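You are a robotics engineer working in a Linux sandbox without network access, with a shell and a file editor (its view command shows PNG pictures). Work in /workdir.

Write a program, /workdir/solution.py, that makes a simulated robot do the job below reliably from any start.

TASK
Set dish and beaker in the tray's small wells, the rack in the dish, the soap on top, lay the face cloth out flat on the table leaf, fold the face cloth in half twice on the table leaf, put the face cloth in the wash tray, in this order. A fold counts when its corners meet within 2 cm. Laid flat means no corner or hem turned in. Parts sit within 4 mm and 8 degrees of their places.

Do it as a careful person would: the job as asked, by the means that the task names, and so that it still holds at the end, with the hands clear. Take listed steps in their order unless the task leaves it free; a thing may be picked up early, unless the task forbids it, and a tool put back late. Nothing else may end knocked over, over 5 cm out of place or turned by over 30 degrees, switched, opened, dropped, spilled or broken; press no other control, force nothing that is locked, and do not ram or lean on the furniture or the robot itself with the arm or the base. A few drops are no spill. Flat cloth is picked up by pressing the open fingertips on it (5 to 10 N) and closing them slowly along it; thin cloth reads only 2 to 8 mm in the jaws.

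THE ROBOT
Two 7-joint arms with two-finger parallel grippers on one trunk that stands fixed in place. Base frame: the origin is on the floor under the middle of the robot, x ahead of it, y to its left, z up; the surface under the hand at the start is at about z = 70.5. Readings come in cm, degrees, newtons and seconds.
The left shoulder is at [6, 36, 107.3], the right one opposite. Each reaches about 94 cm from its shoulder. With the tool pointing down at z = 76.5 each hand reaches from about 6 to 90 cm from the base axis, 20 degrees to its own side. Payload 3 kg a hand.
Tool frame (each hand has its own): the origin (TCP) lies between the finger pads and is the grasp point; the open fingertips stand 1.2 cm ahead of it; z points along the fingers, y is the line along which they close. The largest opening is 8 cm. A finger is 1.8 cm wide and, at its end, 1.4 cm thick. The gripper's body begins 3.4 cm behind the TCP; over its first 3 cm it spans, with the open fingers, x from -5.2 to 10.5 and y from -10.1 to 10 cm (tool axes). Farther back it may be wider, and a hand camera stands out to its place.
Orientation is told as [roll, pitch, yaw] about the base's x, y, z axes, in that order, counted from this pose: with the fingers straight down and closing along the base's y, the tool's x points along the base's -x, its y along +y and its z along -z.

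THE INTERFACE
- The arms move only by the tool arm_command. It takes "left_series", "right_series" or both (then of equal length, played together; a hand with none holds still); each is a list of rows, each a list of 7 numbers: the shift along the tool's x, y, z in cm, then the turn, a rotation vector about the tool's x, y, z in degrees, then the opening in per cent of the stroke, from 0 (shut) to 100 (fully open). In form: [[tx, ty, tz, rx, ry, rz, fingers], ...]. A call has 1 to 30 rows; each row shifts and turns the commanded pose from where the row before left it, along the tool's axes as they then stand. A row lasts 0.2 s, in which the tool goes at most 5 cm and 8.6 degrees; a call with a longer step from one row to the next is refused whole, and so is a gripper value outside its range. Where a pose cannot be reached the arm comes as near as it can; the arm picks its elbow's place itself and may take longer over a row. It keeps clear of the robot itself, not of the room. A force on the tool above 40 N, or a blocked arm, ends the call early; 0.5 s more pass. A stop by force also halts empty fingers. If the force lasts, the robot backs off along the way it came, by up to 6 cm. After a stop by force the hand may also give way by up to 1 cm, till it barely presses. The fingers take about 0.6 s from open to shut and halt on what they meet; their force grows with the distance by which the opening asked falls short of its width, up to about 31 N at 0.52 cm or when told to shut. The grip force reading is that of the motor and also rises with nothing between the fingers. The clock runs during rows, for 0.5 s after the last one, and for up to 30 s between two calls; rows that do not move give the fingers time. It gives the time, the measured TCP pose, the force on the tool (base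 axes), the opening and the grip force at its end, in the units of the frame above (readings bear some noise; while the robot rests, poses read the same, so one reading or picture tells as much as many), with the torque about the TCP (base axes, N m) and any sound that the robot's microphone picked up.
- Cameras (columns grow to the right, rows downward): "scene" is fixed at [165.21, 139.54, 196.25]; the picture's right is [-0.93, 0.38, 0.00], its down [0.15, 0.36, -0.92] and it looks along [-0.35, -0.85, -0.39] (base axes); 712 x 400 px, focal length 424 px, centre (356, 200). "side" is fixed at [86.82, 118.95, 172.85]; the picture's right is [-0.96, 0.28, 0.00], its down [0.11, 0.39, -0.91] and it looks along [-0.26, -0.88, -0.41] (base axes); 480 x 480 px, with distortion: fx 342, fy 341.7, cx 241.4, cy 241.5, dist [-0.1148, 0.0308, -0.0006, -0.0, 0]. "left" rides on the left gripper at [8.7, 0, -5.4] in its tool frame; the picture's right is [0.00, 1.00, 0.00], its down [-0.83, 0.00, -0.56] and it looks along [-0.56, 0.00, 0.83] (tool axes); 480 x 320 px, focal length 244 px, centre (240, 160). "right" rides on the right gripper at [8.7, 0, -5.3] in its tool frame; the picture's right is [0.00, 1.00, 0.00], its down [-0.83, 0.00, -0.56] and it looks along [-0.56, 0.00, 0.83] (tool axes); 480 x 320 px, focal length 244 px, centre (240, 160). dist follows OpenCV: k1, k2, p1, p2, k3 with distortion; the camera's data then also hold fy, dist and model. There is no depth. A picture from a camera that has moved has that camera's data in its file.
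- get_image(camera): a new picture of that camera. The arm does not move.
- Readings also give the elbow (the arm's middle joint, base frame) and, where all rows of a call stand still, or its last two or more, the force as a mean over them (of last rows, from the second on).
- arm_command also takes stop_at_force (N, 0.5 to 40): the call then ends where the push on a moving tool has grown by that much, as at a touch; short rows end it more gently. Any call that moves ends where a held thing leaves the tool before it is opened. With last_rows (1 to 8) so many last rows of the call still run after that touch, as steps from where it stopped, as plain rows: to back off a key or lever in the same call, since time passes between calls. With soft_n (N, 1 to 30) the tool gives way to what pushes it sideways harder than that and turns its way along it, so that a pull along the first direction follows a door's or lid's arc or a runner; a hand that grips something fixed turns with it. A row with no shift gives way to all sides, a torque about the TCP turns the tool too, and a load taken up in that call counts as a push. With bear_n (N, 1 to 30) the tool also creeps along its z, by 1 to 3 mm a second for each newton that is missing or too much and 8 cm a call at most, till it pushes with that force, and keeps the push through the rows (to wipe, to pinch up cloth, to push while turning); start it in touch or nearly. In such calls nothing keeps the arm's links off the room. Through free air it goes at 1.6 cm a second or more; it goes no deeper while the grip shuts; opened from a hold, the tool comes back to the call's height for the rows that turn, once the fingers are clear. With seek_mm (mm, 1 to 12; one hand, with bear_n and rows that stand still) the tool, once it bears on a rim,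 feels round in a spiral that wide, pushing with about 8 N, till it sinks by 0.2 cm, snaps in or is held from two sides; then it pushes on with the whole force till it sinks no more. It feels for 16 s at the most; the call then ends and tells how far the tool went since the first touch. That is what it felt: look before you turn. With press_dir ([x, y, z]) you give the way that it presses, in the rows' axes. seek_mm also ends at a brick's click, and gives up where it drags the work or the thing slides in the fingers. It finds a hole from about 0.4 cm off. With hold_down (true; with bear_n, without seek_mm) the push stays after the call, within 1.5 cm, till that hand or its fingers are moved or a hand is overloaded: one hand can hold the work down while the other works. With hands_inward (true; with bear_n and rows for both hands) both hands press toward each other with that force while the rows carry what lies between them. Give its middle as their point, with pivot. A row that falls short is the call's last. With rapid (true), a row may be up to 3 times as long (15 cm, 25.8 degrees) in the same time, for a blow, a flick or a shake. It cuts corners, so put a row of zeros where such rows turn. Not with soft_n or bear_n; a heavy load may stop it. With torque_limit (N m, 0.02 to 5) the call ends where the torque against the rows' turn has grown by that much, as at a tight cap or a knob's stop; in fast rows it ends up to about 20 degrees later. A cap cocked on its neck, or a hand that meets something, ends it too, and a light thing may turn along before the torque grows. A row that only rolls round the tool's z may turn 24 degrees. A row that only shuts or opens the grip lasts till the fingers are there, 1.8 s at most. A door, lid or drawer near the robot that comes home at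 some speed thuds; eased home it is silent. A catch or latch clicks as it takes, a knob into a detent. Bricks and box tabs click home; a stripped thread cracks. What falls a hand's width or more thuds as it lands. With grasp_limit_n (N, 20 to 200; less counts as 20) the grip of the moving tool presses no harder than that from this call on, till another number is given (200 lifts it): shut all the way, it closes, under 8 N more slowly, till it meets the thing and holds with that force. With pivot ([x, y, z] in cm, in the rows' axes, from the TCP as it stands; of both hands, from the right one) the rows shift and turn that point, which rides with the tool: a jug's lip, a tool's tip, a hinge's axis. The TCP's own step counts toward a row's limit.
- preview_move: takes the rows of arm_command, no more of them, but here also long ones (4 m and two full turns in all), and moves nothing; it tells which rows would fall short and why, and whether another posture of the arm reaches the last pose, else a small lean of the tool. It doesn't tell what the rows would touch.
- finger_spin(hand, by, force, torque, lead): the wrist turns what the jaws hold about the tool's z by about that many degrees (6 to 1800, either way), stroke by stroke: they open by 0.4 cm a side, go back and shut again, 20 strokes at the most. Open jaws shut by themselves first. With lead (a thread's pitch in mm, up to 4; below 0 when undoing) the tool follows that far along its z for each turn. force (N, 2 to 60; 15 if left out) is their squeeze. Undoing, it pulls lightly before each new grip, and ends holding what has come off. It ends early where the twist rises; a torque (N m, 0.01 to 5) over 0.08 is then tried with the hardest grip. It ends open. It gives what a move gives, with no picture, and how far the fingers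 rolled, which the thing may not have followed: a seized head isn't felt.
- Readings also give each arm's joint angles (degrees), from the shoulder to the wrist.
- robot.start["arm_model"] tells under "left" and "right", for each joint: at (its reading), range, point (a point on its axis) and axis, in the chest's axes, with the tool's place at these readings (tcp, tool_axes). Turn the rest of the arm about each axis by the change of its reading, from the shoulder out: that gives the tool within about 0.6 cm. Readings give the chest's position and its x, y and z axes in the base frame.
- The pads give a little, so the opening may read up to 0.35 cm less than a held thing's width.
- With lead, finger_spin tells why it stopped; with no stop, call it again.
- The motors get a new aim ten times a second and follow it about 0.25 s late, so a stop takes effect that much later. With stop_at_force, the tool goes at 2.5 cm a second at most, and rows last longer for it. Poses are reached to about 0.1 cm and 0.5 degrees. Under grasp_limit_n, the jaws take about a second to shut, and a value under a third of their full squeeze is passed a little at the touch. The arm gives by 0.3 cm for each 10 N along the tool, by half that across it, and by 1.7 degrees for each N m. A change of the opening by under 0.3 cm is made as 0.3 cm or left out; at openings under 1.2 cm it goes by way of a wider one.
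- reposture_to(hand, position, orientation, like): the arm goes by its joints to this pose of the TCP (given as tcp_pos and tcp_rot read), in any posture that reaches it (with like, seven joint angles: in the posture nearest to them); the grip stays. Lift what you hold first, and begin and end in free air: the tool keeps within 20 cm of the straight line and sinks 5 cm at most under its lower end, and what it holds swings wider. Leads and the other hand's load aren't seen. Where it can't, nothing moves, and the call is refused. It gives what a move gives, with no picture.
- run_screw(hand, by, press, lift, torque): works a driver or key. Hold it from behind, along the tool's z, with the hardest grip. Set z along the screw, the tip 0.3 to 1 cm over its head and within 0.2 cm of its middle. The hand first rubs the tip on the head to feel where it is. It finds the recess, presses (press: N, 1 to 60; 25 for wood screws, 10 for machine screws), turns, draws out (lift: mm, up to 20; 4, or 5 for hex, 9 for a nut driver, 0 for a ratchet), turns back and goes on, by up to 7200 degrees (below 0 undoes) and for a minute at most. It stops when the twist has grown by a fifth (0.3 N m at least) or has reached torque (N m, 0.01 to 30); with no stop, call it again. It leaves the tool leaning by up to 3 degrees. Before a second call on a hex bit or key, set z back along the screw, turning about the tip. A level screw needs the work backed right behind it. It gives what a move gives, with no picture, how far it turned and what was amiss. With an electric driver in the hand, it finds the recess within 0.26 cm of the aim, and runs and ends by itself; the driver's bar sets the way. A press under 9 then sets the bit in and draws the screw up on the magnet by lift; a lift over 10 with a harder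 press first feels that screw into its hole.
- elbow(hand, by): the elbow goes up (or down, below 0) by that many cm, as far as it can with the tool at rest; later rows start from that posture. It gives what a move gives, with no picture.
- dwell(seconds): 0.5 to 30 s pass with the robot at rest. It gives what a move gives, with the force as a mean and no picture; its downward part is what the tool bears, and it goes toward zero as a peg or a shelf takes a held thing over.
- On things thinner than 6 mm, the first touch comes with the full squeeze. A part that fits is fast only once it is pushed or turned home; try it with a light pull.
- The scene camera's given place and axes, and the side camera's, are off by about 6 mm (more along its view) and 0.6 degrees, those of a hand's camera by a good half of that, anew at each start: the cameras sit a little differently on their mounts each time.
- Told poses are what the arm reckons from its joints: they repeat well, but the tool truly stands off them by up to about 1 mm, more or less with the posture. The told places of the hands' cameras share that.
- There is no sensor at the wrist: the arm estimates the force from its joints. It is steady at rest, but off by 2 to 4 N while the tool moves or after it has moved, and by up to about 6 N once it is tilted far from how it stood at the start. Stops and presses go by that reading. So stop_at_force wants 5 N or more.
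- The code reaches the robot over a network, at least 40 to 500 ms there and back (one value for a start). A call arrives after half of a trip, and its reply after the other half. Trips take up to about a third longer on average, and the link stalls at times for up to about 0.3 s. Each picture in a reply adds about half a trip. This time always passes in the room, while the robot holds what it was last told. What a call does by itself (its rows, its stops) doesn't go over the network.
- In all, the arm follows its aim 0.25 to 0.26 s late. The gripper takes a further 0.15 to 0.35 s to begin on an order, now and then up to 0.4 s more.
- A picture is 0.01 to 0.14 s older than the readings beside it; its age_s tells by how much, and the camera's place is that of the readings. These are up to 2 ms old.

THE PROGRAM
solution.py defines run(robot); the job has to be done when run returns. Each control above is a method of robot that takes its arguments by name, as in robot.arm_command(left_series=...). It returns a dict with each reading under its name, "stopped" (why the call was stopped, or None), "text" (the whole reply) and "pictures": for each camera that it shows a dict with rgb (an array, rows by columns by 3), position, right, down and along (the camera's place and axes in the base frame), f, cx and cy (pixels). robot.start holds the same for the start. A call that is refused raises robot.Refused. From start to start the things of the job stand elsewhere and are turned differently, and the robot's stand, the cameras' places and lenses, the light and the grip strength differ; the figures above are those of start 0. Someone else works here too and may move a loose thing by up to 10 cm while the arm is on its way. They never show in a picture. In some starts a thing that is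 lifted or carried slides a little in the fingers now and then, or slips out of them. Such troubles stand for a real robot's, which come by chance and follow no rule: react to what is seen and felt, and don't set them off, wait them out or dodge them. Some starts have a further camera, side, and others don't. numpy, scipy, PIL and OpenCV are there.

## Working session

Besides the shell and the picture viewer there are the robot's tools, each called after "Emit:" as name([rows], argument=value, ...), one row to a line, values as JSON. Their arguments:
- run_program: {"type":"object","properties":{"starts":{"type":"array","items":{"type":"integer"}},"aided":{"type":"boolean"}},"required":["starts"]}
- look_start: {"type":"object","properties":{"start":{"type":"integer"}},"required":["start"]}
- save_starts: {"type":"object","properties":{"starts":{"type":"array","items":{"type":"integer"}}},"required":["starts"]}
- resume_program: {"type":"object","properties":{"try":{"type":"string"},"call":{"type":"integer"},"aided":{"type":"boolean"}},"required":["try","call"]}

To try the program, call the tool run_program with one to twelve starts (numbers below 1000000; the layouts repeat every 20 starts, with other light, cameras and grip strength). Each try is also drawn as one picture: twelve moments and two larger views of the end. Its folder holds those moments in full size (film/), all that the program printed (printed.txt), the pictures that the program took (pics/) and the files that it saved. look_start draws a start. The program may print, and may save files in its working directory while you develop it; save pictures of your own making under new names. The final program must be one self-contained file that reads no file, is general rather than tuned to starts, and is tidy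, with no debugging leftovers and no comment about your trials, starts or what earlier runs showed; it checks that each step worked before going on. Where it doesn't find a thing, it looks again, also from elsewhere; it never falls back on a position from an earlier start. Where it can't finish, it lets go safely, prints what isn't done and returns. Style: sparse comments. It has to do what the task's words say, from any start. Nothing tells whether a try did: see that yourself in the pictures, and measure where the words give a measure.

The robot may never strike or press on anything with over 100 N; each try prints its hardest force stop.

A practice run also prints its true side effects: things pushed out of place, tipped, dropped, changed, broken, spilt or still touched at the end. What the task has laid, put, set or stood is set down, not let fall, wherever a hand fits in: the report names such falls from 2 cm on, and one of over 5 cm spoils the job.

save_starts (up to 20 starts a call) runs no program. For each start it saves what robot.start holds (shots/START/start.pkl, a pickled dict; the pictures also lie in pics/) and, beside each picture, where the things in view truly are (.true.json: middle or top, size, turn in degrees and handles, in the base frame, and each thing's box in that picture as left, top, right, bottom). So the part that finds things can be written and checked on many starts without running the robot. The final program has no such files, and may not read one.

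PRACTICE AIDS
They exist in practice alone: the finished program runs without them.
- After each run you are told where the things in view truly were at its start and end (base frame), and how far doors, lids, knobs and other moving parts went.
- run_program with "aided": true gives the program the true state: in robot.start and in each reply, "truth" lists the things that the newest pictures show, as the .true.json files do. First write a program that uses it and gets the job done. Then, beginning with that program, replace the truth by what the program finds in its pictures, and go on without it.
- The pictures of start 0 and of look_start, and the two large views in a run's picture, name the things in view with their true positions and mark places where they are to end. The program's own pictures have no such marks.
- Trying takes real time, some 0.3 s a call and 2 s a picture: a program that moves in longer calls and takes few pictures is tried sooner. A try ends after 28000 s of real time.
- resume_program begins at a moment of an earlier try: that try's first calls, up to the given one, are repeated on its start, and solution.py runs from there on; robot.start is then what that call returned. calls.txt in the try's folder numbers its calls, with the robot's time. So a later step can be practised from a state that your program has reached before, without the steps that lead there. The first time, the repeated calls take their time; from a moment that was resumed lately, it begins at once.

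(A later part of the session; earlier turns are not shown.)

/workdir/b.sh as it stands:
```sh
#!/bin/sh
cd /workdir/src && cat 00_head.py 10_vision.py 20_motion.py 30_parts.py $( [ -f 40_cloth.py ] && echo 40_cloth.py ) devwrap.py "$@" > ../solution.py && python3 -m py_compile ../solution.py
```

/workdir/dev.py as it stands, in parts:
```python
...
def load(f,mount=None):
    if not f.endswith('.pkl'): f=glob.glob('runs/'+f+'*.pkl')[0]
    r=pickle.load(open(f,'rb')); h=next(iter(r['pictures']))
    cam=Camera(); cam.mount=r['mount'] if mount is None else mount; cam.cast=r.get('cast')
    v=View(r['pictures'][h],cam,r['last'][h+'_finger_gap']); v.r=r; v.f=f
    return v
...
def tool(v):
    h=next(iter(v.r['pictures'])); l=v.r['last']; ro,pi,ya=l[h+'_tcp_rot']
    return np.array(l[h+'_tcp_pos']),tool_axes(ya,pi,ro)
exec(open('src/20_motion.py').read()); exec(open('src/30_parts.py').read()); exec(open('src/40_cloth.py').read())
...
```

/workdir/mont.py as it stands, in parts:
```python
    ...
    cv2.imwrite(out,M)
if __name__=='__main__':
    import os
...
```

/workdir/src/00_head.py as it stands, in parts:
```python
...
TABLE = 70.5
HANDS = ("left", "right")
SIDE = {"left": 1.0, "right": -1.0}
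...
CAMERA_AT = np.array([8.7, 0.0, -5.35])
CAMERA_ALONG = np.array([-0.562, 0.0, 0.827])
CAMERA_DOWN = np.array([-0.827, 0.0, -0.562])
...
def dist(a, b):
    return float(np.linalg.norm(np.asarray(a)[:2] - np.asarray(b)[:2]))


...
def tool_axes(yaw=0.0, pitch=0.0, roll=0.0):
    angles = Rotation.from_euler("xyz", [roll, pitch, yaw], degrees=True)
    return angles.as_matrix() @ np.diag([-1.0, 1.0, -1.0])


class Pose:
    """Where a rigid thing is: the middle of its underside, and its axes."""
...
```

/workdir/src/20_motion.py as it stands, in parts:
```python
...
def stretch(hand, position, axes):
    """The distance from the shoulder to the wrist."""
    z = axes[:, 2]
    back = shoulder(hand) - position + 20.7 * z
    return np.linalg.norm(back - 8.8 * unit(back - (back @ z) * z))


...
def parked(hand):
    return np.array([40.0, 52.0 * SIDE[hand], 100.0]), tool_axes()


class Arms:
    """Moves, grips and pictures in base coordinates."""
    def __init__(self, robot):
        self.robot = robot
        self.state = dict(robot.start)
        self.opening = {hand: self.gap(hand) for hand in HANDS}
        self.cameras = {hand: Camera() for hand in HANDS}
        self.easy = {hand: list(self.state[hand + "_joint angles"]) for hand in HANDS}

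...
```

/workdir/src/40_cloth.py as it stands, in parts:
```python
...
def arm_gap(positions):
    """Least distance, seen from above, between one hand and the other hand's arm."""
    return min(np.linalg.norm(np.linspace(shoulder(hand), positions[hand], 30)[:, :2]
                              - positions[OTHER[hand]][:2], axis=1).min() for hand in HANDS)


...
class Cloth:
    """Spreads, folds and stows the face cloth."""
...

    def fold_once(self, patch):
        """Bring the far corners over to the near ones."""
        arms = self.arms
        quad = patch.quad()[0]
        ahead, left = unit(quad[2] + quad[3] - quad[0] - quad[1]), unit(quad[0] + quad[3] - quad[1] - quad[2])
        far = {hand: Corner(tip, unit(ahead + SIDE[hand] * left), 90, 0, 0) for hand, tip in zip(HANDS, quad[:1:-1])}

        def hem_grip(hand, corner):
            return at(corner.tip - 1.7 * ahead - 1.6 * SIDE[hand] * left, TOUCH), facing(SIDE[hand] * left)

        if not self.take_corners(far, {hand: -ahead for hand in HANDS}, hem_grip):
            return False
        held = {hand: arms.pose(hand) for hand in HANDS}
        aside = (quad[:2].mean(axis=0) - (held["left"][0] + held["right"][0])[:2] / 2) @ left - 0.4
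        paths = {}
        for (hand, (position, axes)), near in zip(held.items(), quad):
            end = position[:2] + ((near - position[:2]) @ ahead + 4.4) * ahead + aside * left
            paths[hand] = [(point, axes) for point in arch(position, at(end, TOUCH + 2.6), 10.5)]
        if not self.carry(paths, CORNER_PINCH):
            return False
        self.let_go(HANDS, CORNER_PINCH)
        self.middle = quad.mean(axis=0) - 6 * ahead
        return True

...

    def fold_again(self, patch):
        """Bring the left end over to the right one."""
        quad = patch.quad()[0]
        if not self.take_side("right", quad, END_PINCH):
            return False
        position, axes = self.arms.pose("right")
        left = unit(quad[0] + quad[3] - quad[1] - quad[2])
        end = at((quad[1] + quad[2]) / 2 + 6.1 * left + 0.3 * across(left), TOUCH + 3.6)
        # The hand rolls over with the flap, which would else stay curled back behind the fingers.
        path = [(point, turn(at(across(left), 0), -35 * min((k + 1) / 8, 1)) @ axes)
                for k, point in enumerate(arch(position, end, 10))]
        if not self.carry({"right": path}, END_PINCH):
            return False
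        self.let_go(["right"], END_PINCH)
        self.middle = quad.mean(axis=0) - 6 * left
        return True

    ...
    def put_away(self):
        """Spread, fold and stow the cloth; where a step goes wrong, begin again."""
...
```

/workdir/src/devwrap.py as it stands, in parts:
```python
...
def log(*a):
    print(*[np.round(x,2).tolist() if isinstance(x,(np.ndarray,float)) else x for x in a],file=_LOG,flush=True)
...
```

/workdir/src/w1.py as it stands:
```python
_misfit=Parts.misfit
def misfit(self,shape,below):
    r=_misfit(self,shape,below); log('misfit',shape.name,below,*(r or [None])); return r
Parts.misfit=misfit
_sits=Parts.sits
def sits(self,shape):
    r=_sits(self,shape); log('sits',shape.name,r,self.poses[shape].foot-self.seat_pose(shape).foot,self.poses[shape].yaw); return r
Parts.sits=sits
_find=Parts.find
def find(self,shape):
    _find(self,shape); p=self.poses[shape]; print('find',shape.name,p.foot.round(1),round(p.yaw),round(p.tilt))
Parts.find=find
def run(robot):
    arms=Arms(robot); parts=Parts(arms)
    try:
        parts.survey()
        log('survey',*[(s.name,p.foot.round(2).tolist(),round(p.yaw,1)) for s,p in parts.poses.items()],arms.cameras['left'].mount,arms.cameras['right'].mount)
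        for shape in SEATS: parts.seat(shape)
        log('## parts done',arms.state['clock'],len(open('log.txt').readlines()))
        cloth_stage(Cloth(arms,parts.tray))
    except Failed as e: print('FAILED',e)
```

```bash
cd /workdir
sed -i 's/np.linspace(shoulder(hand), positions\[hand\], 30)\[:, :2\]/np.linspace(shoulder(hand)[:2], positions[hand], 30)/; s/- positions\[OTHER\[hand\]\]\[:2\], axis=1).min() for hand in HANDS)/- positions[OTHER[hand]], axis=1).min() for hand in HANDS)/' src/40_cloth.py
python3 - <<'EOF'
s=open('/workdir/src/w1.py').read()
s=s.replace("    except Failed as e: print('FAILED',e)\n","""    except Failed as e: print('FAILED',e)
    except Exception as e:
        import traceback; log(traceback.format_exc()); print('CRASH',e)
""")
open('/workdir/src/w1.py','w').write(s)
EOF
cat > mock.py <<'EOF'
"""offline smoke test of the cloth code: kinematic robot, flat green polygon"""
from dev import *
import sys
class Fake:
    class Refused(Exception): pass
    def __init__(s,poly,rng,flaky=0):
        s.poly=np.array(poly,float); s.rng=rng; s.flaky=flaky; s.layers=1; s.worst=[99,0]; s.t=0
        s.p={h:parked(h)[0].copy() for h in HANDS}; s.a={h:tool_axes() for h in HANDS}; s.g={h:8. for h in HANDS}; s.start=s.state()
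    def state(s,stopped=None):
        d={'stopped':stopped,'text':'','clock':s.t}; sep=dist(s.p['left'],s.p['right'])
        for h in HANDS:
            d[h+'_tcp_pos']=s.p[h].tolist(); d[h+'_tcp_rot']=Rotation.from_matrix(s.a[h]@np.diag([-1.,1,-1])).as_euler('xyz',degrees=True).tolist()
            d[h+'_force']=[0,-SIDE[h]*3*max(sep-25,0)*(s.g[h]<1),0]; d[h+'_finger_gap']=s.g[h]; d[h+'_joint angles']=[0]*7
        return d
    def arm_command(s,left_series=None,right_series=None,**o):
        for h,rows in(('left',left_series),('right',right_series)):
            assert rows is None or 1<=len(rows)<=30
            for r in rows or []:
                assert np.linalg.norm(r[:3])<=5 and np.linalg.norm(r[3:6])<=8.6 and 0<=r[6]<=100,r
                s.p[h]=s.p[h]+s.a[h]@r[:3]; s.a[h]=s.a[h]@Rotation.from_rotvec(r[3:6],degrees=True).as_matrix()
                s.g[h]=max(r[6]*.08,.45*s.layers); st=stretch(h,s.p[h],s.a[h]); s.worst=[min(s.worst[0],st),max(s.worst[1],st)]
                if st>70.5 or st<21.5: s.bad=getattr(s,'bad',set())|{(sys._getframe(3).f_code.co_name,sys._getframe(4).f_code.co_name,h,int(st))}
        s.t+=.2*len(left_series or right_series)+.7
        return s.state('stop' if s.rng.random()<s.flaky else None)
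    def reposture_to(s,hand,position,orientation,like=None):
        s.p[hand]=np.array(position); s.a[hand]=tool_axes(*orientation[::-1]); return s.state()
    def get_image(s,camera):
        a=s.a[camera]; pos=s.p[camera]+a@CAMERA_AT; R,D,A=a@[0,1,0],a@CAMERA_DOWN,a@CAMERA_ALONG
        v,u=np.indices((320,480)); ray=((u-239.5)/244)[...,None]*R+((v-159.5)/244)[...,None]*D+A
        t=(TABLE+.3-pos[2])/np.minimum(ray[...,2],-1e-3); xy=pos[:2]+t[...,None]*ray[...,:2]
        m=cv2.fillPoly(np.zeros((1400,2000),np.uint8),[np.round((s.poly[:,::-1]+(100,0))*10).astype(np.int32)],1)
        g=cv2.remap(m,((xy[...,1]+100)*10).astype(np.float32),(xy[...,0]*10).astype(np.float32),cv2.INTER_NEAREST)>0
        rgb=np.where(g[...,None],[55,105,70],[120,120,120])+s.rng.normal(0,2,(320,480,3))
        return {'pictures':{camera:dict(rgb=rgb.astype(np.uint8),position=pos,right=R,down=D,along=A,f=244,cx=240,cy=160)}}
def rect(c,w,l): return [np.array(c)+d for d in((-w/2,l/2),(-w/2,-l/2),(w/2,-l/2),(w/2,l/2))]
def trial(X,Y,flaky=0,seed=0):
    m=np.array([X-10,Y-27]); blob=m+np.array([(-4,11),(-8,8),(-7,0),(-6,-6),(3,-14),(9,-5),(8,4),(3,9)])
    rb=Fake(blob,np.random.default_rng(seed),flaky); cl=Cloth(Arms(rb),Pose((X-1,Y,TABLE),0.)); acts=[]
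    def hook(name,after):
        f=getattr(cl,name)
        def g(*a,**k):
            r=f(*a,**k); acts.append(name)
            if r is not False: rb.poly,rb.layers=after(); rb.poly=np.array(rb.poly)
            return r
        setattr(cl,name,g)
    hook('pull',lambda:(rb.poly+(1,0),1)); hook('lay',lambda:(rect(cl.home,29.7,29.7),1)); hook('fold_once',lambda:(rect(cl.home-(7.5,0),14.6,29.7),2))
    hook('fold_again',lambda:(rect(cl.home-(7.5,7.5),14.8,15),4)); hook('stow',lambda:(rect(cl.well,14.8,15),4))
    try: cl.put_away()
    except Failed as e: acts.append(str(e))
    print(X,Y,acts,np.round(rb.worst,1),int(rb.t),sorted(getattr(rb,'bad',[])))
if __name__=='__main__':
    for X,Y in((45.5,16.5),(45.5,36.5),(60.5,36.5),(65.5,31.5),(60.5,21.5)): trial(X,Y)
    for k in range(2): trial(55.5,26.5,.05,k)
EOF
time python3 mock.py
```

```text
45.5 16.5 ['pull', 'lay', 'fold_once', 'fold_again', 'stow'] [23.3 65.7] 123 []
45.5 36.5 ['pull', 'lay', 'fold_once', 'fold_again', 'stow'] [23.4 64. ] 122 []
60.5 36.5 ['pull', 'lay', 'fold_once', 'fold_again', 'stow'] [31.7 69.8] 123 []
65.5 31.5 ['pull', 'lay', 'fold_once', 'fold_again', 'stow'] [31.7 71.2] 123 [('travel', 'reach', 'left', 70), ('travel', 'reach', 'left', 71)]
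60.5 21.5 ['pull', 'lay', 'fold_once', 'fold_again', 'stow'] [31.7 70.4] 123 []
55.5 26.5 ['pull', 'lay', 'fold_once', 'fold_again', 'stow'] [30.4 69. ] 122 []
55.5 26.5 ['pull', 'lay', 'fold_once', 'fold_again', 'stow', 'stow'] [30.4 69. ] 151 []
real	0m14.419s
user	0m15.388s
sys	0m1.484s
```

```bash
cd /workdir && ./b.sh clog.py w1.py
```

```text
(no output)
```

Emit:
run_program(starts=[20,21,22,23,24,25,28,30,33,39], aided=true)

```text
start 20: the program ran to its end; ended at 365 s after 205 calls; force stops 0; side effects: none; picture: runs/027_start20/film.png
truly, at the start (base frame, cm): soap dish middle [74.4, 4.2, 71.7], turned -24.0 degrees; soap rack middle [69.2, -13.2, 71.3], turned 6.0 degrees; bar of soap middle [65.1, 5.9, 71.6], turned -90.0 degrees; beaker middle [71.6, 15.9, 74.5], turned -96.0 degrees; face cloth middle [51.2, 6.8, 72.8], its own corners [[47.7, 18.6, 70.8], [44.6, 8.2, 70.8], [53.2, -7.0, 70.8], [50.4, 17.5, 72.0]], 26% lying open; table leaf top [60.5, -14.5, 70.5], turned -90.0 degrees; wash tray top [55.5, 31.5, 71.1], turned -90.0 degrees; wash tray middle [59.5, 31.5, 71.5], turned -90.0 degrees
truly, at the end (base frame, cm): soap dish middle [69.9, 35.6, 72.3], turned 90.0 degrees; soap rack middle [69.9, 35.5, 73.1], turned 90.0 degrees; bar of soap middle [70.0, 35.7, 75.0], turned -89.0 degrees; beaker middle [69.9, 25.8, 75.1], turned -102.0 degrees; face cloth middle [55.6, 31.5, 72.4], its own corners [[48.6, 25.3, 73.6], [48.6, 24.3, 71.4], [48.2, 24.4, 72.0], [48.7, 24.1, 72.6]], 26% lying open; table leaf top [60.5, -14.5, 70.5], turned -90.0 degrees; wash tray top [55.5, 31.5, 71.1], turned -90.0 degrees; wash tray middle [59.5, 31.5, 71.5], turned -90.0 degrees
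find beaker [65.7 15.3 70.5] -2 0
done 365.0 970

start 21: the program ran to its end; ended at 928 s after 491 calls; force stops 0; side effects: none; picture: runs/027_start21/film.png
truly, at the start (base frame, cm): soap dish middle [74.8, 7.8, 71.7], turned -85.0 degrees; soap rack middle [68.0, -8.8, 71.3], turned -35.0 degrees; bar of soap middle [65.7, 5.4, 71.6], turned -103.0 degrees; beaker middle [61.9, 15.4, 74.5], turned -91.0 degrees; face cloth middle [50.7, 6.1, 72.3], its own corners [[44.6, 18.2, 70.8], [43.3, 6.9, 70.9], [57.2, -8.0, 70.8], [52.3, 18.8, 72.1]], 39% lying open; table leaf top [60.5, -14.5, 70.5], turned -90.0 degrees; wash tray top [55.5, 31.5, 71.1], turned -90.0 degrees; wash tray middle [59.5, 31.5, 71.5], turned -90.0 degrees; cotton wipe middle [89.0, -18.3, 70.7], its own corners [[84.9, -23.3, 70.6], [91.4, -24.0, 70.8], [93.0, -13.3, 70.6], [86.5, -12.6, 70.7]], 100% lying open; cotton wipe middle [92.6, -30.3, 72.6], its own corners [[93.1, -34.6, 72.4], [96.3, -28.8, 72.4], [96.4, -28.5, 72.6], [93.2, -34.3, 72.7]], 57% lying open; cotton wipe middle [92.2, -30.1, 72.1], its own corners [[91.7, -25.9, 72.1], [88.5, -31.7, 72.0], [88.4, -31.9, 72.2], [91.6, -26.1, 72.4]], 57% lying open; cotton wipe middle [92.5, -30.4, 71.5], its own corners [[93.1, -34.6, 71.4], [96.2, -28.8, 71.3], [96.3, -28.6, 71.6], [93.2, -34.4, 71.6]], 57% lying open; cotton wipe middle [92.2, -30.2, 71.0], its own corners [[91.7, -26.0, 70.9], [88.5, -31.8, 70.8], [88.4, -32.0, 71.1], [91.6, -26.2, 71.1]], 57% lying open; cotton wipe middle [91.9, -39.8, 73.1], its own corners [[91.9, -44.1, 72.9], [95.7, -38.7, 72.9], [95.9, -38.5, 73.2], [92.1, -43.9, 73.2]], 57% lying open
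truly, at the end (base frame, cm): soap dish middle [69.8, 35.5, 72.3], turned -90.0 degrees; soap rack middle [69.8, 35.5, 73.1], turned -90.0 degrees; bar of soap middle [69.8, 35.6, 75.0], turned -90.0 degrees; beaker middle [69.9, 25.7, 75.1], turned -93.0 degrees; face cloth middle [55.2, 31.7, 72.4], its own corners [[48.6, 24.1, 72.0], [48.0, 24.0, 72.6], [48.0, 25.4, 73.5], [47.9, 24.7, 71.5]], 25% lying open; table leaf top [60.5, -14.5, 70.5], turned -90.0 degrees; wash tray top [55.5, 31.5, 71.1], turned -90.0 degrees; wash tray middle [59.5, 31.5, 71.5], turned -90.0 degrees
done 927.4 2617

start 22: the program ran to its end; ended at 380 s after 185 calls; force stops 0; side effects: none; picture: runs/027_start22/film.png
truly, at the start (base frame, cm): soap dish middle [59.2, 11.6, 71.7], turned -177.0 degrees; soap rack middle [65.2, -0.9, 71.3], turned 53.0 degrees; bar of soap middle [52.8, -4.4, 71.6], turned 167.0 degrees; beaker middle [55.5, 19.1, 74.5], turned -93.0 degrees; face cloth middle [42.6, 9.3, 72.4], its own corners [[39.5, 19.5, 70.8], [34.9, 9.6, 70.8], [44.5, -4.8, 70.8], [45.0, 20.6, 72.5]], 34% lying open; table leaf top [50.5, -9.5, 70.5], turned -90.0 degrees; wash tray top [45.5, 36.5, 71.1], turned -90.0 degrees; wash tray middle [49.5, 36.5, 71.5], turned -90.0 degrees; cotton wipe middle [79.0, -13.3, 70.7], its own corners [[74.9, -18.3, 70.6], [81.4, -18.9, 70.8], [83.1, -8.2, 70.6], [76.5, -7.6, 70.7]], 100% lying open; cotton wipe middle [82.6, -25.3, 72.6], its own corners [[83.1, -29.5, 72.4], [86.3, -23.8, 72.4], [86.4, -23.5, 72.6], [83.2, -29.3, 72.7]], 57% lying open; cotton wipe middle [82.2, -25.1, 72.1], its own corners [[81.7, -20.9, 72.1], [78.5, -26.6, 72.0], [78.5, -26.9, 72.2], [81.6, -21.1, 72.4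]], 57% lying open; cotton wipe middle [82.5, -25.4, 71.5], its own corners [[83.1, -29.6, 71.4], [86.3, -23.8, 71.3], [86.3, -23.6, 71.6], [83.2, -29.4, 71.6]], 57% lying open; cotton wipe middle [82.2, -25.2, 71.0], its own corners [[81.7, -21.0, 70.9], [78.5, -26.8, 70.8], [78.4, -27.0, 71.1], [81.6, -21.2, 71.1]], 57% lying open; cotton wipe middle [81.9, -34.8, 73.1], its own corners [[81.9, -39.0, 72.9], [85.7, -33.7, 72.9], [85.9, -33.5, 73.2], [82.1, -38.8, 73.2]], 57% lying open; cotton wipe middle [81.6, -34.6, 72.6], its own corners [[81.6, -30.4, 72.6], [77.8, -35.7, 72.4], [77.6, -36.0, 72.7], [81.5, -30.6, 72.9]], 58% lying open; small drawer middle [84.2, -26.2, 71.9], turned -119.0 degrees
truly, at the end (base frame, cm): soap dish middle [59.9, 40.5, 72.3], turned -90.0 degrees; soap rack middle [59.9, 40.5, 73.1], turned 90.0 degrees; bar of soap middle [59.9, 40.6, 75.0], turned 90.0 degrees; beaker middle [59.9, 30.7, 75.1], turned -88.0 degrees; face cloth middle [45.3, 36.5, 72.4], its own corners [[37.3, 31.1, 73.6], [37.9, 29.5, 71.4], [38.5, 29.2, 72.0], [38.2, 28.8, 72.5]], 26% lying open; table leaf top [50.5, -9.5, 70.5], turned -90.0 degrees; wash tray top [45.5, 36.5, 71.1], turned -90.0 degrees; wash tray middle [49.5, 36.5, 71.5], turned -90.0 degrees
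done 378.8 907

start 23: the program ran to its end; ended at 373 s after 197 calls; force stops 0; side effects: none; picture: runs/027_start23/film.png
truly, at the start (base frame, cm): soap dish middle [73.6, 12.7, 71.7], turned -96.0 degrees; soap rack middle [72.3, -0.4, 71.3], turned 49.0 degrees; bar of soap middle [62.0, -13.4, 71.6], turned -15.0 degrees; beaker middle [62.5, 16.0, 74.5], turned -84.0 degrees; face cloth middle [50.9, 0.8, 72.8], its own corners [[46.2, 12.4, 70.8], [44.0, 1.2, 71.0], [53.9, -13.6, 70.8], [46.4, 9.8, 74.9]], 26% lying open; table leaf top [60.5, -14.5, 70.5], turned -90.0 degrees; wash tray top [55.5, 31.5, 71.1], turned -90.0 degrees; cotton wipe middle [89.0, -18.3, 70.7], its own corners [[84.9, -23.3, 70.6], [91.4, -24.0, 70.8], [93.0, -13.3, 70.6], [86.5, -12.6, 70.7]], 100% lying open; wash tray middle [59.5, 31.5, 71.5], turned -90.0 degrees; cotton wipe middle [92.6, -30.3, 72.6], its own corners [[93.1, -34.6, 72.4], [96.3, -28.8, 72.4], [96.4, -28.5, 72.6], [93.2, -34.3, 72.7]], 57% lying open; cotton wipe middle [92.2, -30.1, 72.1], its own corners [[91.7, -25.9, 72.1], [88.5, -31.7, 72.0], [88.4, -31.9, 72.2], [91.6, -26.1, 72.4]], 57% lying open; cotton wipe middle [92.5, -30.4, 71.5], its own corners [[93.1, -34.6, 71.4], [96.2, -28.8, 71.3], [96.3, -28.6, 71.6], [93.2, -34.4, 71.6]], 57% lying open; cotton wipe middle [92.2, -30.2, 71.0], its own corners [[91.7, -26.0, 70.9], [88.5, -31.8, 70.8], [88.4, -32.0, 71.1], [91.6, -26.2, 71.1]], 57% lying open; small drawer middle [94.2, -31.2, 71.9], turned -119.0 degrees; cotton wipe middle [91.9, -39.8, 73.1], its own corners [[91.9, -44.1, 72.9], [95.7, -38.7, 72.9], [95.9, -38.5, 73.2], [92.1, -43.9, 73.2]], 57% lying open; cotton wipe middle [91.6, -39.6, 72.6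], its own corners [[91.6, -35.4, 72.6], [87.7, -40.7, 72.4], [87.6, -41.0, 72.7], [91.5, -35.6, 72.9]], 58% lying open
truly, at the end (base frame, cm): soap dish middle [70.0, 35.5, 72.3], turned -90.0 degrees; soap rack middle [70.0, 35.4, 73.1], turned 90.0 degrees; bar of soap middle [70.1, 35.5, 75.0], turned -91.0 degrees; beaker middle [69.9, 25.7, 75.1], turned -87.0 degrees; face cloth middle [55.6, 31.5, 72.4], its own corners [[48.6, 24.1, 72.6], [47.7, 26.0, 73.2], [48.1, 24.6, 71.4], [48.1, 24.8, 72.1]], 26% lying open; table leaf top [60.5, -14.5, 70.5], turned -90.0 degrees; wash tray top [55.5, 31.5, 71.1], turned -90.0 degrees; wash tray middle [59.5, 31.5, 71.5], turned -90.0 degrees
done 372.8 980

start 24: the program ran to its end; ended at 728 s after 372 calls; force stops 3, the hardest at 40 N; side effects: none; picture: runs/027_start24/film.png
truly, at the start (base frame, cm): soap dish middle [69.0, -5.7, 71.7], turned -103.0 degrees; soap rack middle [66.1, -28.9, 71.3], turned 17.0 degrees; bar of soap middle [60.0, -15.1, 71.6], turned -104.0 degrees; beaker middle [56.9, 0.9, 74.5], turned -102.0 degrees; face cloth middle [45.9, -8.1, 72.9], its own corners [[41.3, 4.0, 70.8], [39.1, -6.8, 70.8], [49.2, -21.7, 70.8], [44.8, 1.6, 75.7]], 27% lying open; table leaf top [55.5, -29.5, 70.5], turned -90.0 degrees; wash tray top [50.5, 16.5, 71.1], turned -90.0 degrees; wash tray middle [54.5, 16.5, 71.5], turned -90.0 degrees
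truly, at the end (base frame, cm): soap dish middle [65.0, 20.5, 72.3], turned -90.0 degrees; soap rack middle [65.0, 20.5, 73.1], turned 90.0 degrees; bar of soap middle [65.0, 20.6, 75.0], turned -90.0 degrees; beaker middle [64.9, 10.8, 75.1], turned -108.0 degrees; face cloth middle [61.8, -27.7, 71.7], its own corners [[47.3, -18.5, 71.6], [63.6, -12.4, 71.6], [58.4, -30.9, 70.8], [59.8, -43.4, 70.8]], 54% lying open; table leaf top [55.5, -29.5, 70.5], turned -90.0 degrees; wash tray top [50.5, 16.5, 71.1], turned -90.0 degrees; cotton wipe middle [84.0, -33.3, 70.7], its own corners [[79.9, -38.3, 70.6], [86.4, -39.0, 70.8], [88.0, -28.3, 70.6], [81.5, -27.6, 70.7]], 100% lying open; cotton wipe middle [87.6, -45.3, 72.6], its own corners [[88.0, -49.6, 72.4], [91.3, -43.8, 72.4], [91.4, -43.5, 72.6], [88.2, -49.3, 72.7]], 57% lying open; wash tray middle [54.5, 16.5, 71.5], turned -90.0 degrees; small drawer middle [89.2, -46.2, 71.9], turned -119.0 degrees; cotton wipe middle [86.9, -54.8, 73.1], its own corners [[86.9, -59.1, 72.9], [90.7, -53.7, 72.9], [90.9, -53.5, 73.2], [87.1, -58.9, 73.2]], 57% lying open; cotton wipe middle [92.4, -48.1, 73.2], its own corners [[93.0, -52.3, 73.4], [96.1, -46.5, 73.0], [96.2, -46.3, 73.3], [93.1, -52.1, 73.6]], 58% lying open; cotton wipe middle [82.0, -62.5, 73.1], its own corners [[81.8, -66.7, 72.9], [85.9, -61.5, 72.9], [86.0, -61.3, 73.4], [82.0, -66.5, 73.2]], 58% lying open; cotton wipe middle [91.5, -58.2, 73.2], its own corners [[91.6, -62.5, 73.4], [95.4, -57.1, 73.4], [95.5, -56.8, 73.6], [91.7, -62.2, 73.7]], 57% lying open; cotton wipe middle [86.4, -66.1, 73.2], its own corners [[86.3, -70.3, 73.4], [90.3, -65.1, 73.2], [90.4, -64.8, 73.4], [86.5, -70.1, 73.7]], 58% lying open
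FAILED the face cloth could not be laid flat 728.4 2140

start 25: the program ran to its end; ended at 315 s after 189 calls; force stops 0; side effects: none; picture: runs/027_start25/film.png
truly, at the start (base frame, cm): soap dish middle [69.0, 9.4, 71.7], turned -94.0 degrees; soap rack middle [67.4, -9.7, 71.3], turned -87.0 degrees; bar of soap middle [59.8, -10.7, 71.6], turned -98.0 degrees; beaker middle [60.5, 9.2, 74.5], turned -98.0 degrees; face cloth middle [47.4, -3.1, 72.5], its own corners [[42.3, 8.7, 70.8], [39.1, -3.6, 71.0], [51.5, -17.1, 70.8], [49.4, 6.2, 71.6]], 34% lying open; table leaf top [55.5, -19.5, 70.5], turned -90.0 degrees; wash tray top [50.5, 26.5, 71.1], turned -90.0 degrees; wash tray middle [54.5, 26.5, 71.5], turned -90.0 degrees; cotton wipe middle [84.0, -23.3, 70.7], its own corners [[79.9, -28.3, 70.6], [86.4, -28.9, 70.8], [88.1, -18.2, 70.6], [81.5, -17.6, 70.7]], 100% lying open; cotton wipe middle [87.6, -35.3, 72.6], its own corners [[88.1, -39.5, 72.4], [91.3, -33.8, 72.4], [91.4, -33.5, 72.6], [88.2, -39.3, 72.7]], 57% lying open; cotton wipe middle [87.2, -35.1, 72.1], its own corners [[86.7, -30.9, 72.1], [83.5, -36.6, 72.0], [83.5, -36.9, 72.2], [86.6, -31.1, 72.4]], 57% lying open; cotton wipe middle [87.5, -35.4, 71.5], its own corners [[88.1, -39.6, 71.4], [91.3, -33.8, 71.3], [91.3, -33.6, 71.6], [88.2, -39.4, 71.6]], 57% lying open
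truly, at the end (base frame, cm): soap dish middle [64.9, 30.6, 72.3], turned -90.0 degrees; soap rack middle [65.0, 30.6, 73.1], turned 90.0 degrees; bar of soap middle [64.9, 30.6, 75.0], turned -90.0 degrees; beaker middle [64.9, 20.7, 75.1], turned -101.0 degrees; face cloth middle [50.5, 27.4, 72.4], its own corners [[43.6, 21.0, 73.8], [43.8, 20.1, 71.4], [43.3, 20.2, 72.0], [43.6, 19.9, 72.6]], 25% lying open; table leaf top [55.5, -19.5, 70.5], turned -90.0 degrees; wash tray top [50.5, 26.5, 71.1], turned -90.0 degrees; wash tray middle [54.5, 26.5, 71.5], turned -90.0 degrees
find rack [ 67.6 -16.7  70.5] 94 0
done 314.9 756

start 28: the program ran to its end; ended at 413 s after 225 calls; force stops 0; side effects: none; picture: runs/027_start28/film.png
truly, at the start (base frame, cm): soap dish middle [72.7, -0.2, 71.7], turned -91.0 degrees; soap rack middle [71.3, -20.7, 71.3], turned 31.0 degrees; bar of soap middle [64.5, -8.9, 71.6], turned -95.0 degrees; beaker middle [64.8, 5.9, 74.5], turned -94.0 degrees; face cloth middle [49.4, -3.6, 72.9], its own corners [[46.4, 7.7, 70.8], [42.6, -2.7, 71.0], [52.3, -17.3, 70.8], [44.3, 3.3, 74.5]], 25% lying open; table leaf top [60.5, -24.5, 70.5], turned -90.0 degrees; wash tray top [55.5, 21.5, 71.1], turned -90.0 degrees; wash tray middle [59.5, 21.5, 71.5], turned -90.0 degrees; cotton wipe middle [89.0, -28.3, 70.7], its own corners [[84.9, -33.3, 70.6], [91.4, -34.0, 70.8], [93.0, -23.3, 70.6], [86.5, -22.6, 70.7]], 100% lying open; cotton wipe middle [92.6, -40.3, 72.6], its own corners [[93.0, -44.6, 72.4], [96.3, -38.8, 72.4], [96.4, -38.5, 72.6], [93.2, -44.3, 72.7]], 57% lying open; cotton wipe middle [92.2, -40.1, 72.1], its own corners [[91.7, -35.9, 72.1], [88.5, -41.7, 72.0], [88.4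, -41.9, 72.2], [91.6, -36.1, 72.4]], 57% lying open; cotton wipe middle [92.5, -40.4, 71.5], its own corners [[93.1, -44.6, 71.4], [96.2, -38.8, 71.3], [96.3, -38.6, 71.6], [93.2, -44.4, 71.6]], 57% lying open; cotton wipe middle [92.2, -40.2, 71.0], its own corners [[91.7, -36.0, 70.9], [88.5, -41.8, 70.8], [88.4, -42.0, 71.1], [91.6, -36.2, 71.1]], 57% lying open; cotton wipe middle [91.9, -49.8, 73.1], its own corners [[91.9, -54.1, 72.9], [95.7, -48.7, 72.9], [95.9, -48.5, 73.2], [92.1, -53.9, 73.2]], 57% lying open; cotton wipe middle [87.0, -57.5, 73.1], its own corners [[86.8, -61.7, 72.9], [90.9, -56.5, 72.9], [91.0, -56.3, 73.4], [87.0, -61.5, 73.2]], 58% lying open
truly, at the end (base frame, cm): soap dish middle [69.9, 25.5, 72.3], turned -90.0 degrees; soap rack middle [70.0, 25.5, 73.1], turned -90.0 degrees; bar of soap middle [69.9, 25.6, 75.0], turned -90.0 degrees; beaker middle [69.8, 15.7, 75.1], turned -93.0 degrees; face cloth middle [55.5, 21.8, 72.4], its own corners [[48.8, 14.0, 72.4], [48.3, 15.1, 73.4], [48.5, 14.6, 71.4], [48.8, 14.4, 71.9]], 26% lying open; table leaf top [60.5, -24.5, 70.5], turned -90.0 degrees; wash tray top [55.5, 21.5, 71.1], turned -90.0 degrees; wash tray middle [59.5, 21.5, 71.5], turned -90.0 degrees
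done 411.8 956

start 30: the program ran to its end; ended at 322 s after 174 calls; force stops 0; side effects: none; picture: runs/027_start30/film.png
truly, at the start (base frame, cm): soap dish middle [59.3, 7.7, 71.7], turned -97.0 degrees; soap rack middle [50.9, 6.6, 71.3], turned -71.0 degrees; bar of soap middle [50.3, -4.7, 71.6], turned -112.0 degrees; beaker middle [48.8, -14.1, 74.5], turned 90.0 degrees; face cloth middle [36.6, 1.0, 72.6], its own corners [[31.8, 13.5, 70.8], [29.0, 1.4, 71.0], [37.9, -11.0, 70.8], [36.8, 12.7, 72.7]], 32% lying open; table leaf top [45.5, -19.5, 70.5], turned -90.0 degrees; wash tray top [40.5, 26.5, 71.1], turned -90.0 degrees; cotton wipe middle [74.0, -23.3, 70.7], its own corners [[69.9, -28.3, 70.6], [76.4, -29.0, 70.8], [78.0, -18.3, 70.6], [71.5, -17.6, 70.7]], 100% lying open; cotton wipe middle [77.6, -35.3, 72.6], its own corners [[78.0, -39.6, 72.4], [81.3, -33.8, 72.4], [81.4, -33.5, 72.6], [78.2, -39.3, 72.7]], 57% lying open; cotton wipe middle [77.2, -35.1, 72.1], its own corners [[76.7, -30.9, 72.1], [73.5, -36.7, 72.0], [73.4, -36.9, 72.2], [76.6, -31.1, 72.4]], 57% lying open; wash tray middle [44.5, 26.5, 71.5], turned -90.0 degrees; cotton wipe middle [77.5, -35.4, 71.5], its own corners [[78.1, -39.6, 71.4], [81.2, -33.8, 71.3], [81.3, -33.6, 71.6], [78.2, -39.4, 71.6]], 57% lying open; cotton wipe middle [77.2, -35.2, 71.0], its own corners [[76.7, -31.0, 70.9], [73.5, -36.8, 70.8], [73.4, -37.0, 71.1], [76.6, -31.2, 71.1]], 57% lying open; small drawer middle [79.2, -36.2, 71.9], turned -119.0 degrees; cotton wipe middle [82.4, -38.1, 73.2], its own corners [[83.0, -42.3, 73.4], [86.1, -36.5, 73.0], [86.2, -36.2, 73.3], [83.1, -42.1, 73.6]], 58% lying open; cotton wipe middle [82.1, -37.9, 72.6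], its own corners [[81.6, -33.7, 72.4], [78.4, -39.5, 72.4], [78.3, -39.7, 72.7], [81.5, -33.9, 72.6]], 57% lying open
truly, at the end (base frame, cm): soap dish middle [54.9, 30.6, 72.3], turned -90.0 degrees; soap rack middle [54.9, 30.5, 73.1], turned -90.0 degrees; bar of soap middle [55.0, 30.7, 75.0], turned -90.0 degrees; beaker middle [54.8, 20.8, 75.1], turned 84.0 degrees; face cloth middle [40.6, 26.7, 72.4], its own corners [[33.9, 19.1, 72.4], [33.2, 20.5, 73.4], [33.3, 19.7, 71.4], [33.4, 19.7, 72.0]], 26% lying open; table leaf top [45.5, -19.5, 70.5], turned -90.0 degrees; wash tray top [40.5, 26.5, 71.1], turned -90.0 degrees; wash tray middle [44.5, 26.5, 71.5], turned -90.0 degrees
done 321.2 826

start 33: the program ran to its end; ended at 625 s after 354 calls; force stops 0; side effects: none; picture: runs/027_start33/film.png
truly, at the start (base frame, cm): soap dish middle [59.4, -0.6, 71.7], turned -80.0 degrees; soap rack middle [43.1, -28.0, 71.3], turned -179.0 degrees; bar of soap middle [55.2, -10.6, 71.6], turned -14.0 degrees; beaker middle [47.3, -0.5, 74.5], turned -101.0 degrees; face cloth middle [35.7, -7.6, 72.5], its own corners [[32.5, 2.8, 70.8], [27.8, -7.3, 71.0], [39.8, -22.0, 70.8], [36.3, 2.8, 70.8]], 35% lying open; table leaf top [45.5, -29.5, 70.5], turned -90.0 degrees; wash tray top [40.5, 16.5, 71.1], turned -90.0 degrees; wash tray middle [44.5, 16.5, 71.5], turned -90.0 degrees; cotton wipe middle [74.0, -33.3, 70.7], its own corners [[69.9, -38.3, 70.6], [76.4, -39.0, 70.8], [78.0, -28.3, 70.6], [71.5, -27.6, 70.7]], 100% lying open
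truly, at the end (base frame, cm): soap dish middle [54.8, 20.5, 72.3], turned -90.0 degrees; soap rack middle [54.8, 20.6, 73.1], turned -90.0 degrees; bar of soap middle [54.7, 20.7, 75.0], turned -90.0 degrees; beaker middle [54.8, 10.7, 75.1], turned -103.0 degrees; face cloth middle [44.5, -32.2, 72.2], its own corners [[34.8, -36.6, 71.4], [56.2, -42.8, 71.0], [31.4, -32.0, 72.1], [31.6, -33.3, 71.8]], 28% lying open; table leaf top [45.5, -29.5, 70.5], turned -90.0 degrees; wash tray top [40.4, 16.5, 71.1], turned -90.0 degrees; cotton wipe middle [74.0, -33.3, 70.7], its own corners [[69.9, -38.3, 70.6], [76.4, -39.0, 70.8], [78.0, -28.3, 70.6], [71.5, -27.6, 70.7]], 100% lying open; cotton wipe middle [77.6, -45.3, 72.6], its own corners [[78.0, -49.6, 72.4], [81.3, -43.8, 72.4], [81.4, -43.5, 72.6], [78.2, -49.3, 72.7]], 57% lying open; cotton wipe middle [77.2, -45.1, 72.1], its own corners [[76.7, -40.9, 72.1], [73.5, -46.7, 72.0], [73.4, -46.9, 72.2], [76.6, -41.1, 72.4]], 57% lying open; cotton wipe middle [77.2, -45.2, 71.0], its own corners [[76.7, -41.0, 70.9], [73.5, -46.8, 70.8], [73.4, -47.0, 71.1], [76.6, -41.2, 71.1]], 57% lying open; small drawer middle [79.2, -46.2, 71.9], turned -119.0 degrees; cotton wipe middle [76.9, -54.8, 73.1], its own corners [[76.9, -59.1, 72.9], [80.7, -53.7, 72.9], [80.9, -53.5, 73.2], [77.1, -58.9, 73.2]], 57% lying open; cotton wipe middle [72.0, -62.5, 73.1], its own corners [[71.8, -66.7, 72.9], [75.9, -61.5, 72.9], [76.0, -61.3, 73.4], [72.0, -66.5, 73.2]], 58% lying open; cotton wipe middle [71.7, -62.3, 72.6], its own corners [[71.8, -58.1, 72.5], [67.7, -63.2, 72.5], [67.6, -63.5, 72.8], [71.7, -58.3, 72.8]], 58% lying open; cotton wipe middle [82.4, -48.1, 73.2], its own corners [[83.0, -52.3, 73.4], [86.1, -46.5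, 73.0], [86.2, -46.2, 73.3], [83.1, -52.1, 73.6]], 58% lying open
FAILED the face cloth could not be laid flat 625.1 1759

start 39: the program ran to its end; ended at 315 s after 192 calls; force stops 0; side effects: none; picture: runs/027_start39/film.png
truly, at the start (base frame, cm): soap dish middle [79.4, 11.3, 71.7], turned -81.0 degrees; soap rack middle [71.9, -17.8, 71.3], turned -87.0 degrees; bar of soap middle [70.2, 4.5, 71.6], turned -90.0 degrees; beaker middle [66.9, 15.1, 74.5], turned -103.0 degrees; face cloth middle [58.2, -1.0, 72.4], its own corners [[51.2, 11.3, 70.8], [49.9, -1.4, 70.8], [64.6, -15.4, 70.8], [58.2, 7.5, 71.9]], 37% lying open; table leaf top [65.5, -14.5, 70.5], turned -90.0 degrees; wash tray top [60.5, 31.5, 71.1], turned -90.0 degrees; wash tray middle [64.5, 31.5, 71.5], turned -90.0 degrees; cotton wipe middle [94.0, -18.3, 70.7], its own corners [[89.9, -23.3, 70.6], [96.4, -23.9, 70.8], [98.1, -13.2, 70.6], [91.5, -12.6, 70.7]], 100% lying open; cotton wipe middle [97.6, -30.3, 72.6], its own corners [[98.1, -34.5, 72.4], [101.3, -28.8, 72.4], [101.4, -28.5, 72.6], [98.2, -34.3, 72.7]], 57% lying open; cotton wipe middle [97.2, -30.1, 72.1], its own corners [[96.7, -25.9, 72.1], [93.5, -31.6, 72.0], [93.5, -31.9, 72.2], [96.6, -26.1, 72.4]], 57% lying open; cotton wipe middle [97.5, -30.4, 71.5], its own corners [[98.1, -34.6, 71.4], [101.3, -28.8, 71.3], [101.3, -28.6, 71.6], [98.2, -34.4, 71.6]], 57% lying open; cotton wipe middle [97.2, -30.2, 71.0], its own corners [[96.7, -26.0, 70.9], [93.5, -31.8, 70.8], [93.4, -32.0, 71.1], [96.6, -26.2, 71.1]], 57% lying open
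truly, at the end (base frame, cm): soap dish middle [74.9, 35.5, 72.3], turned -90.0 degrees; soap rack middle [74.9, 35.6, 73.1], turned 90.0 degrees; bar of soap middle [74.9, 35.6, 75.0], turned -90.0 degrees; beaker middle [74.9, 25.8, 75.1], turned -105.0 degrees; face cloth middle [60.6, 31.8, 72.4], its own corners [[53.9, 25.2, 74.0], [53.6, 24.8, 71.4], [53.6, 24.5, 72.0], [53.5, 24.2, 72.6]], 26% lying open; table leaf top [65.5, -14.5, 70.5], turned -90.0 degrees; wash tray top [60.5, 31.5, 71.1], turned -90.0 degrees; wash tray middle [64.5, 31.5, 71.5], turned -90.0 degrees
done 314.5 750
```

```bash
cd /workdir
cp src/40_cloth.py src/old40_027.txt
cat > sumr.py <<'EOF'
import sys,glob,re,ast,numpy as np
for d in sorted(sum([glob.glob('runs/'+a+'*') for a in sys.argv[1:]],[])):
    out=[]; 
    for l in open(d+'/log.txt'):
        if l.startswith('## overview'):
            n=l.split()[2]; st=re.search(r'stage (\w+)',l).group(1); tr=l.split('TRUE')[1].strip(); t=ast.literal_eval(tr)
            s='%s:%s'%(n,st[0])
            if t:
                c=np.array(t[0])[:,:2]; D=np.linalg.norm(c[:,None]-c,axis=2); s+='/%d'%round(t[1]*100)
                if st=='1': s+='[%.1f]'%np.sort(D,axis=1)[:,1].max()
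                if st in'23': s+='[%.1f]'%D.max()
            out.append(s)
        elif l.startswith('## best_pair'): out.append('c'+l.split()[2])
        elif l.startswith('## take') and l.split()[2]=='False': out.append('MISS')
        elif l.startswith('## carry False'): out.append('DROP')
        elif l.startswith('## ') and l.split()[1] not in('take_corners','take_side','carry','held','over','parts'): out.append(l.split()[1].upper()[:6]+' |')
    print(d[5:],' '.join(out))
EOF
python3 sumr.py 027
```

```text
027_start20 n30:N/26 c6.3 PULL | n33:N/46 c4.5 PULL | n36:N/38 c3.0 LAY | n40:N/79 c0.0 LAY | n44:0/98 FOLD_O | n50:1/51[0.5] FOLD_A | n55:2/26[1.3] STOW | n58:3/26[1.2]
027_start21 n29:N/39 c2.7 PULL | n32:N/51 c2.8 LAY | n36:N/94 c0.1 DROP LAY | n40:N/33 c4.2 PULL | n43:N/33 c3.3 PULL | n46:N/33 c3.2 LAY | n50:N/49 c3.0 PULL | n53:N/58 c3.7 PULL | n56:N/72 c2.2 LAY | n60:N/90 c0.1 LAY | n64:0/98 FOLD_O | n70:1/52[0.8] FOLD_A | n75:N/27 n77:N/27 cinf PULL | n80:N/28 cinf PULL | n83:N/30 cinf PULL | n86:N/26 cinf PULL | n89:N/29 cinf PULL | n92:N/28 cinf MISS PULL | n95:N/29 cinf PULL | n98:N/29 cinf PULL | n101:N/28 c6.2 LAY | n105:N/55 c1.6 PULL | n108:N/77 c0.0 LAY | n112:N/97 c0.0 LAY | n116:0/98 FOLD_O | n122:1/51[1.1] FOLD_A | n127:2/26[1.4] STOW | n130:3/25[1.4]
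027_start22 n27:N/34 c2.4 PULL | n30:N/49 c0.5 LAY | n34:N/97 c0.0 LAY | n38:0/98 FOLD_O | n44:1/51[1.1] FOLD_A | n49:2/27[2.4] STOW | n52:3/26[2.5]
027_start23 n27:N/26 c7.8 PULL | n30:N/44 c3.1 PULL | n33:N/60 c0.0 LAY | n37:N/98 c0.0 LAY | n41:0/97 FOLD_O | n47:1/51[0.4] FOLD_A | n52:2/27[1.7] STOW | n55:3/26[2.1]
027_start24 n27:N/27 c6.4 PULL | n30:N/37 c4.1 PULL | n33:N/46 c2.3 LAY | n37:0/98 FOLD_O | n43:1/51[1.4] FOLD_A | n48:N/26 n50:N/26 cinf PULL | n53:N/27 cinf PULL | n56:N/26 cinf PULL | n59:2/27[3.9] cinf PULL | n62:N/28 cinf PULL | n65:N/28 cinf PULL | n68:N/27 cinf PULL | n71:N/27 c5.2 LAY | n77:2/26[3.9] c4.9 PULL | n80:N/26 c11.1 PULL | n83:N/29 c5.5 LAY | n87:N/35 c3.5 PULL | n90:N/38 c6.1 PULL | n93:N/42 c2.3 LAY |
027_start25 n32:N/35 c3.7 PULL | n35:N/53 c2.7 LAY | n39:0/98 FOLD_O | n45:1/51[0.6] FOLD_A | n50:2/26[1.1] STOW | n53:3/25[1.1]
027_start28 n29:N/25 c6.3 PULL | n32:N/40 c3.2 PULL | n37:N/59 c1.3 MISS LAY | n41:N/63 c0.8 LAY | n45:N/97 c0.0 LAY | n49:0/98 FOLD_O | n55:1/52[0.8] FOLD_A | n60:2/27[1.3] STOW | n63:3/26[1.2]
027_start30 n25:N/32 c3.5 PULL | n28:N/50 c0.6 LAY | n32:N/93 c0.0 LAY | n36:0/97 FOLD_O | n42:1/51[0.5] FOLD_A | n47:2/27[1.7] STOW | n50:3/26[1.6]
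027_start33 n27:N/35 c2.9 PULL | n30:N/46 c5.1 PULL | n33:N/59 c1.1 LAY | n37:N/98 c0.0 LAY | n41:0/98 FOLD_O | n47:1/50[0.7] FOLD_A | n52:N/26 n54:N/26 cinf PULL | n57:2/27[4.0] c5.1 PULL | n60:N/28 cinf PULL | n63:N/26 cinf PULL | n66:N/28 cinf PULL | n69:N/28 cinf PULL | n72:N/28 cinf PULL | n75:N/28 cinf PULL | n78:N/28 cinf PULL | n81:N/28 cinf PULL | n84:N/28 cinf PULL | n87:N/28 cinf PULL | n90:N/28 cinf PULL | n93:N/28 cinf PULL |
027_start39 n29:N/37 c1.9 PULL | n32:N/67 c1.2 LAY | n36:0/97 FOLD_O | n42:1/52[1.1] FOLD_A | n47:2/27[1.1] STOW | n50:3/26[1.1]
```

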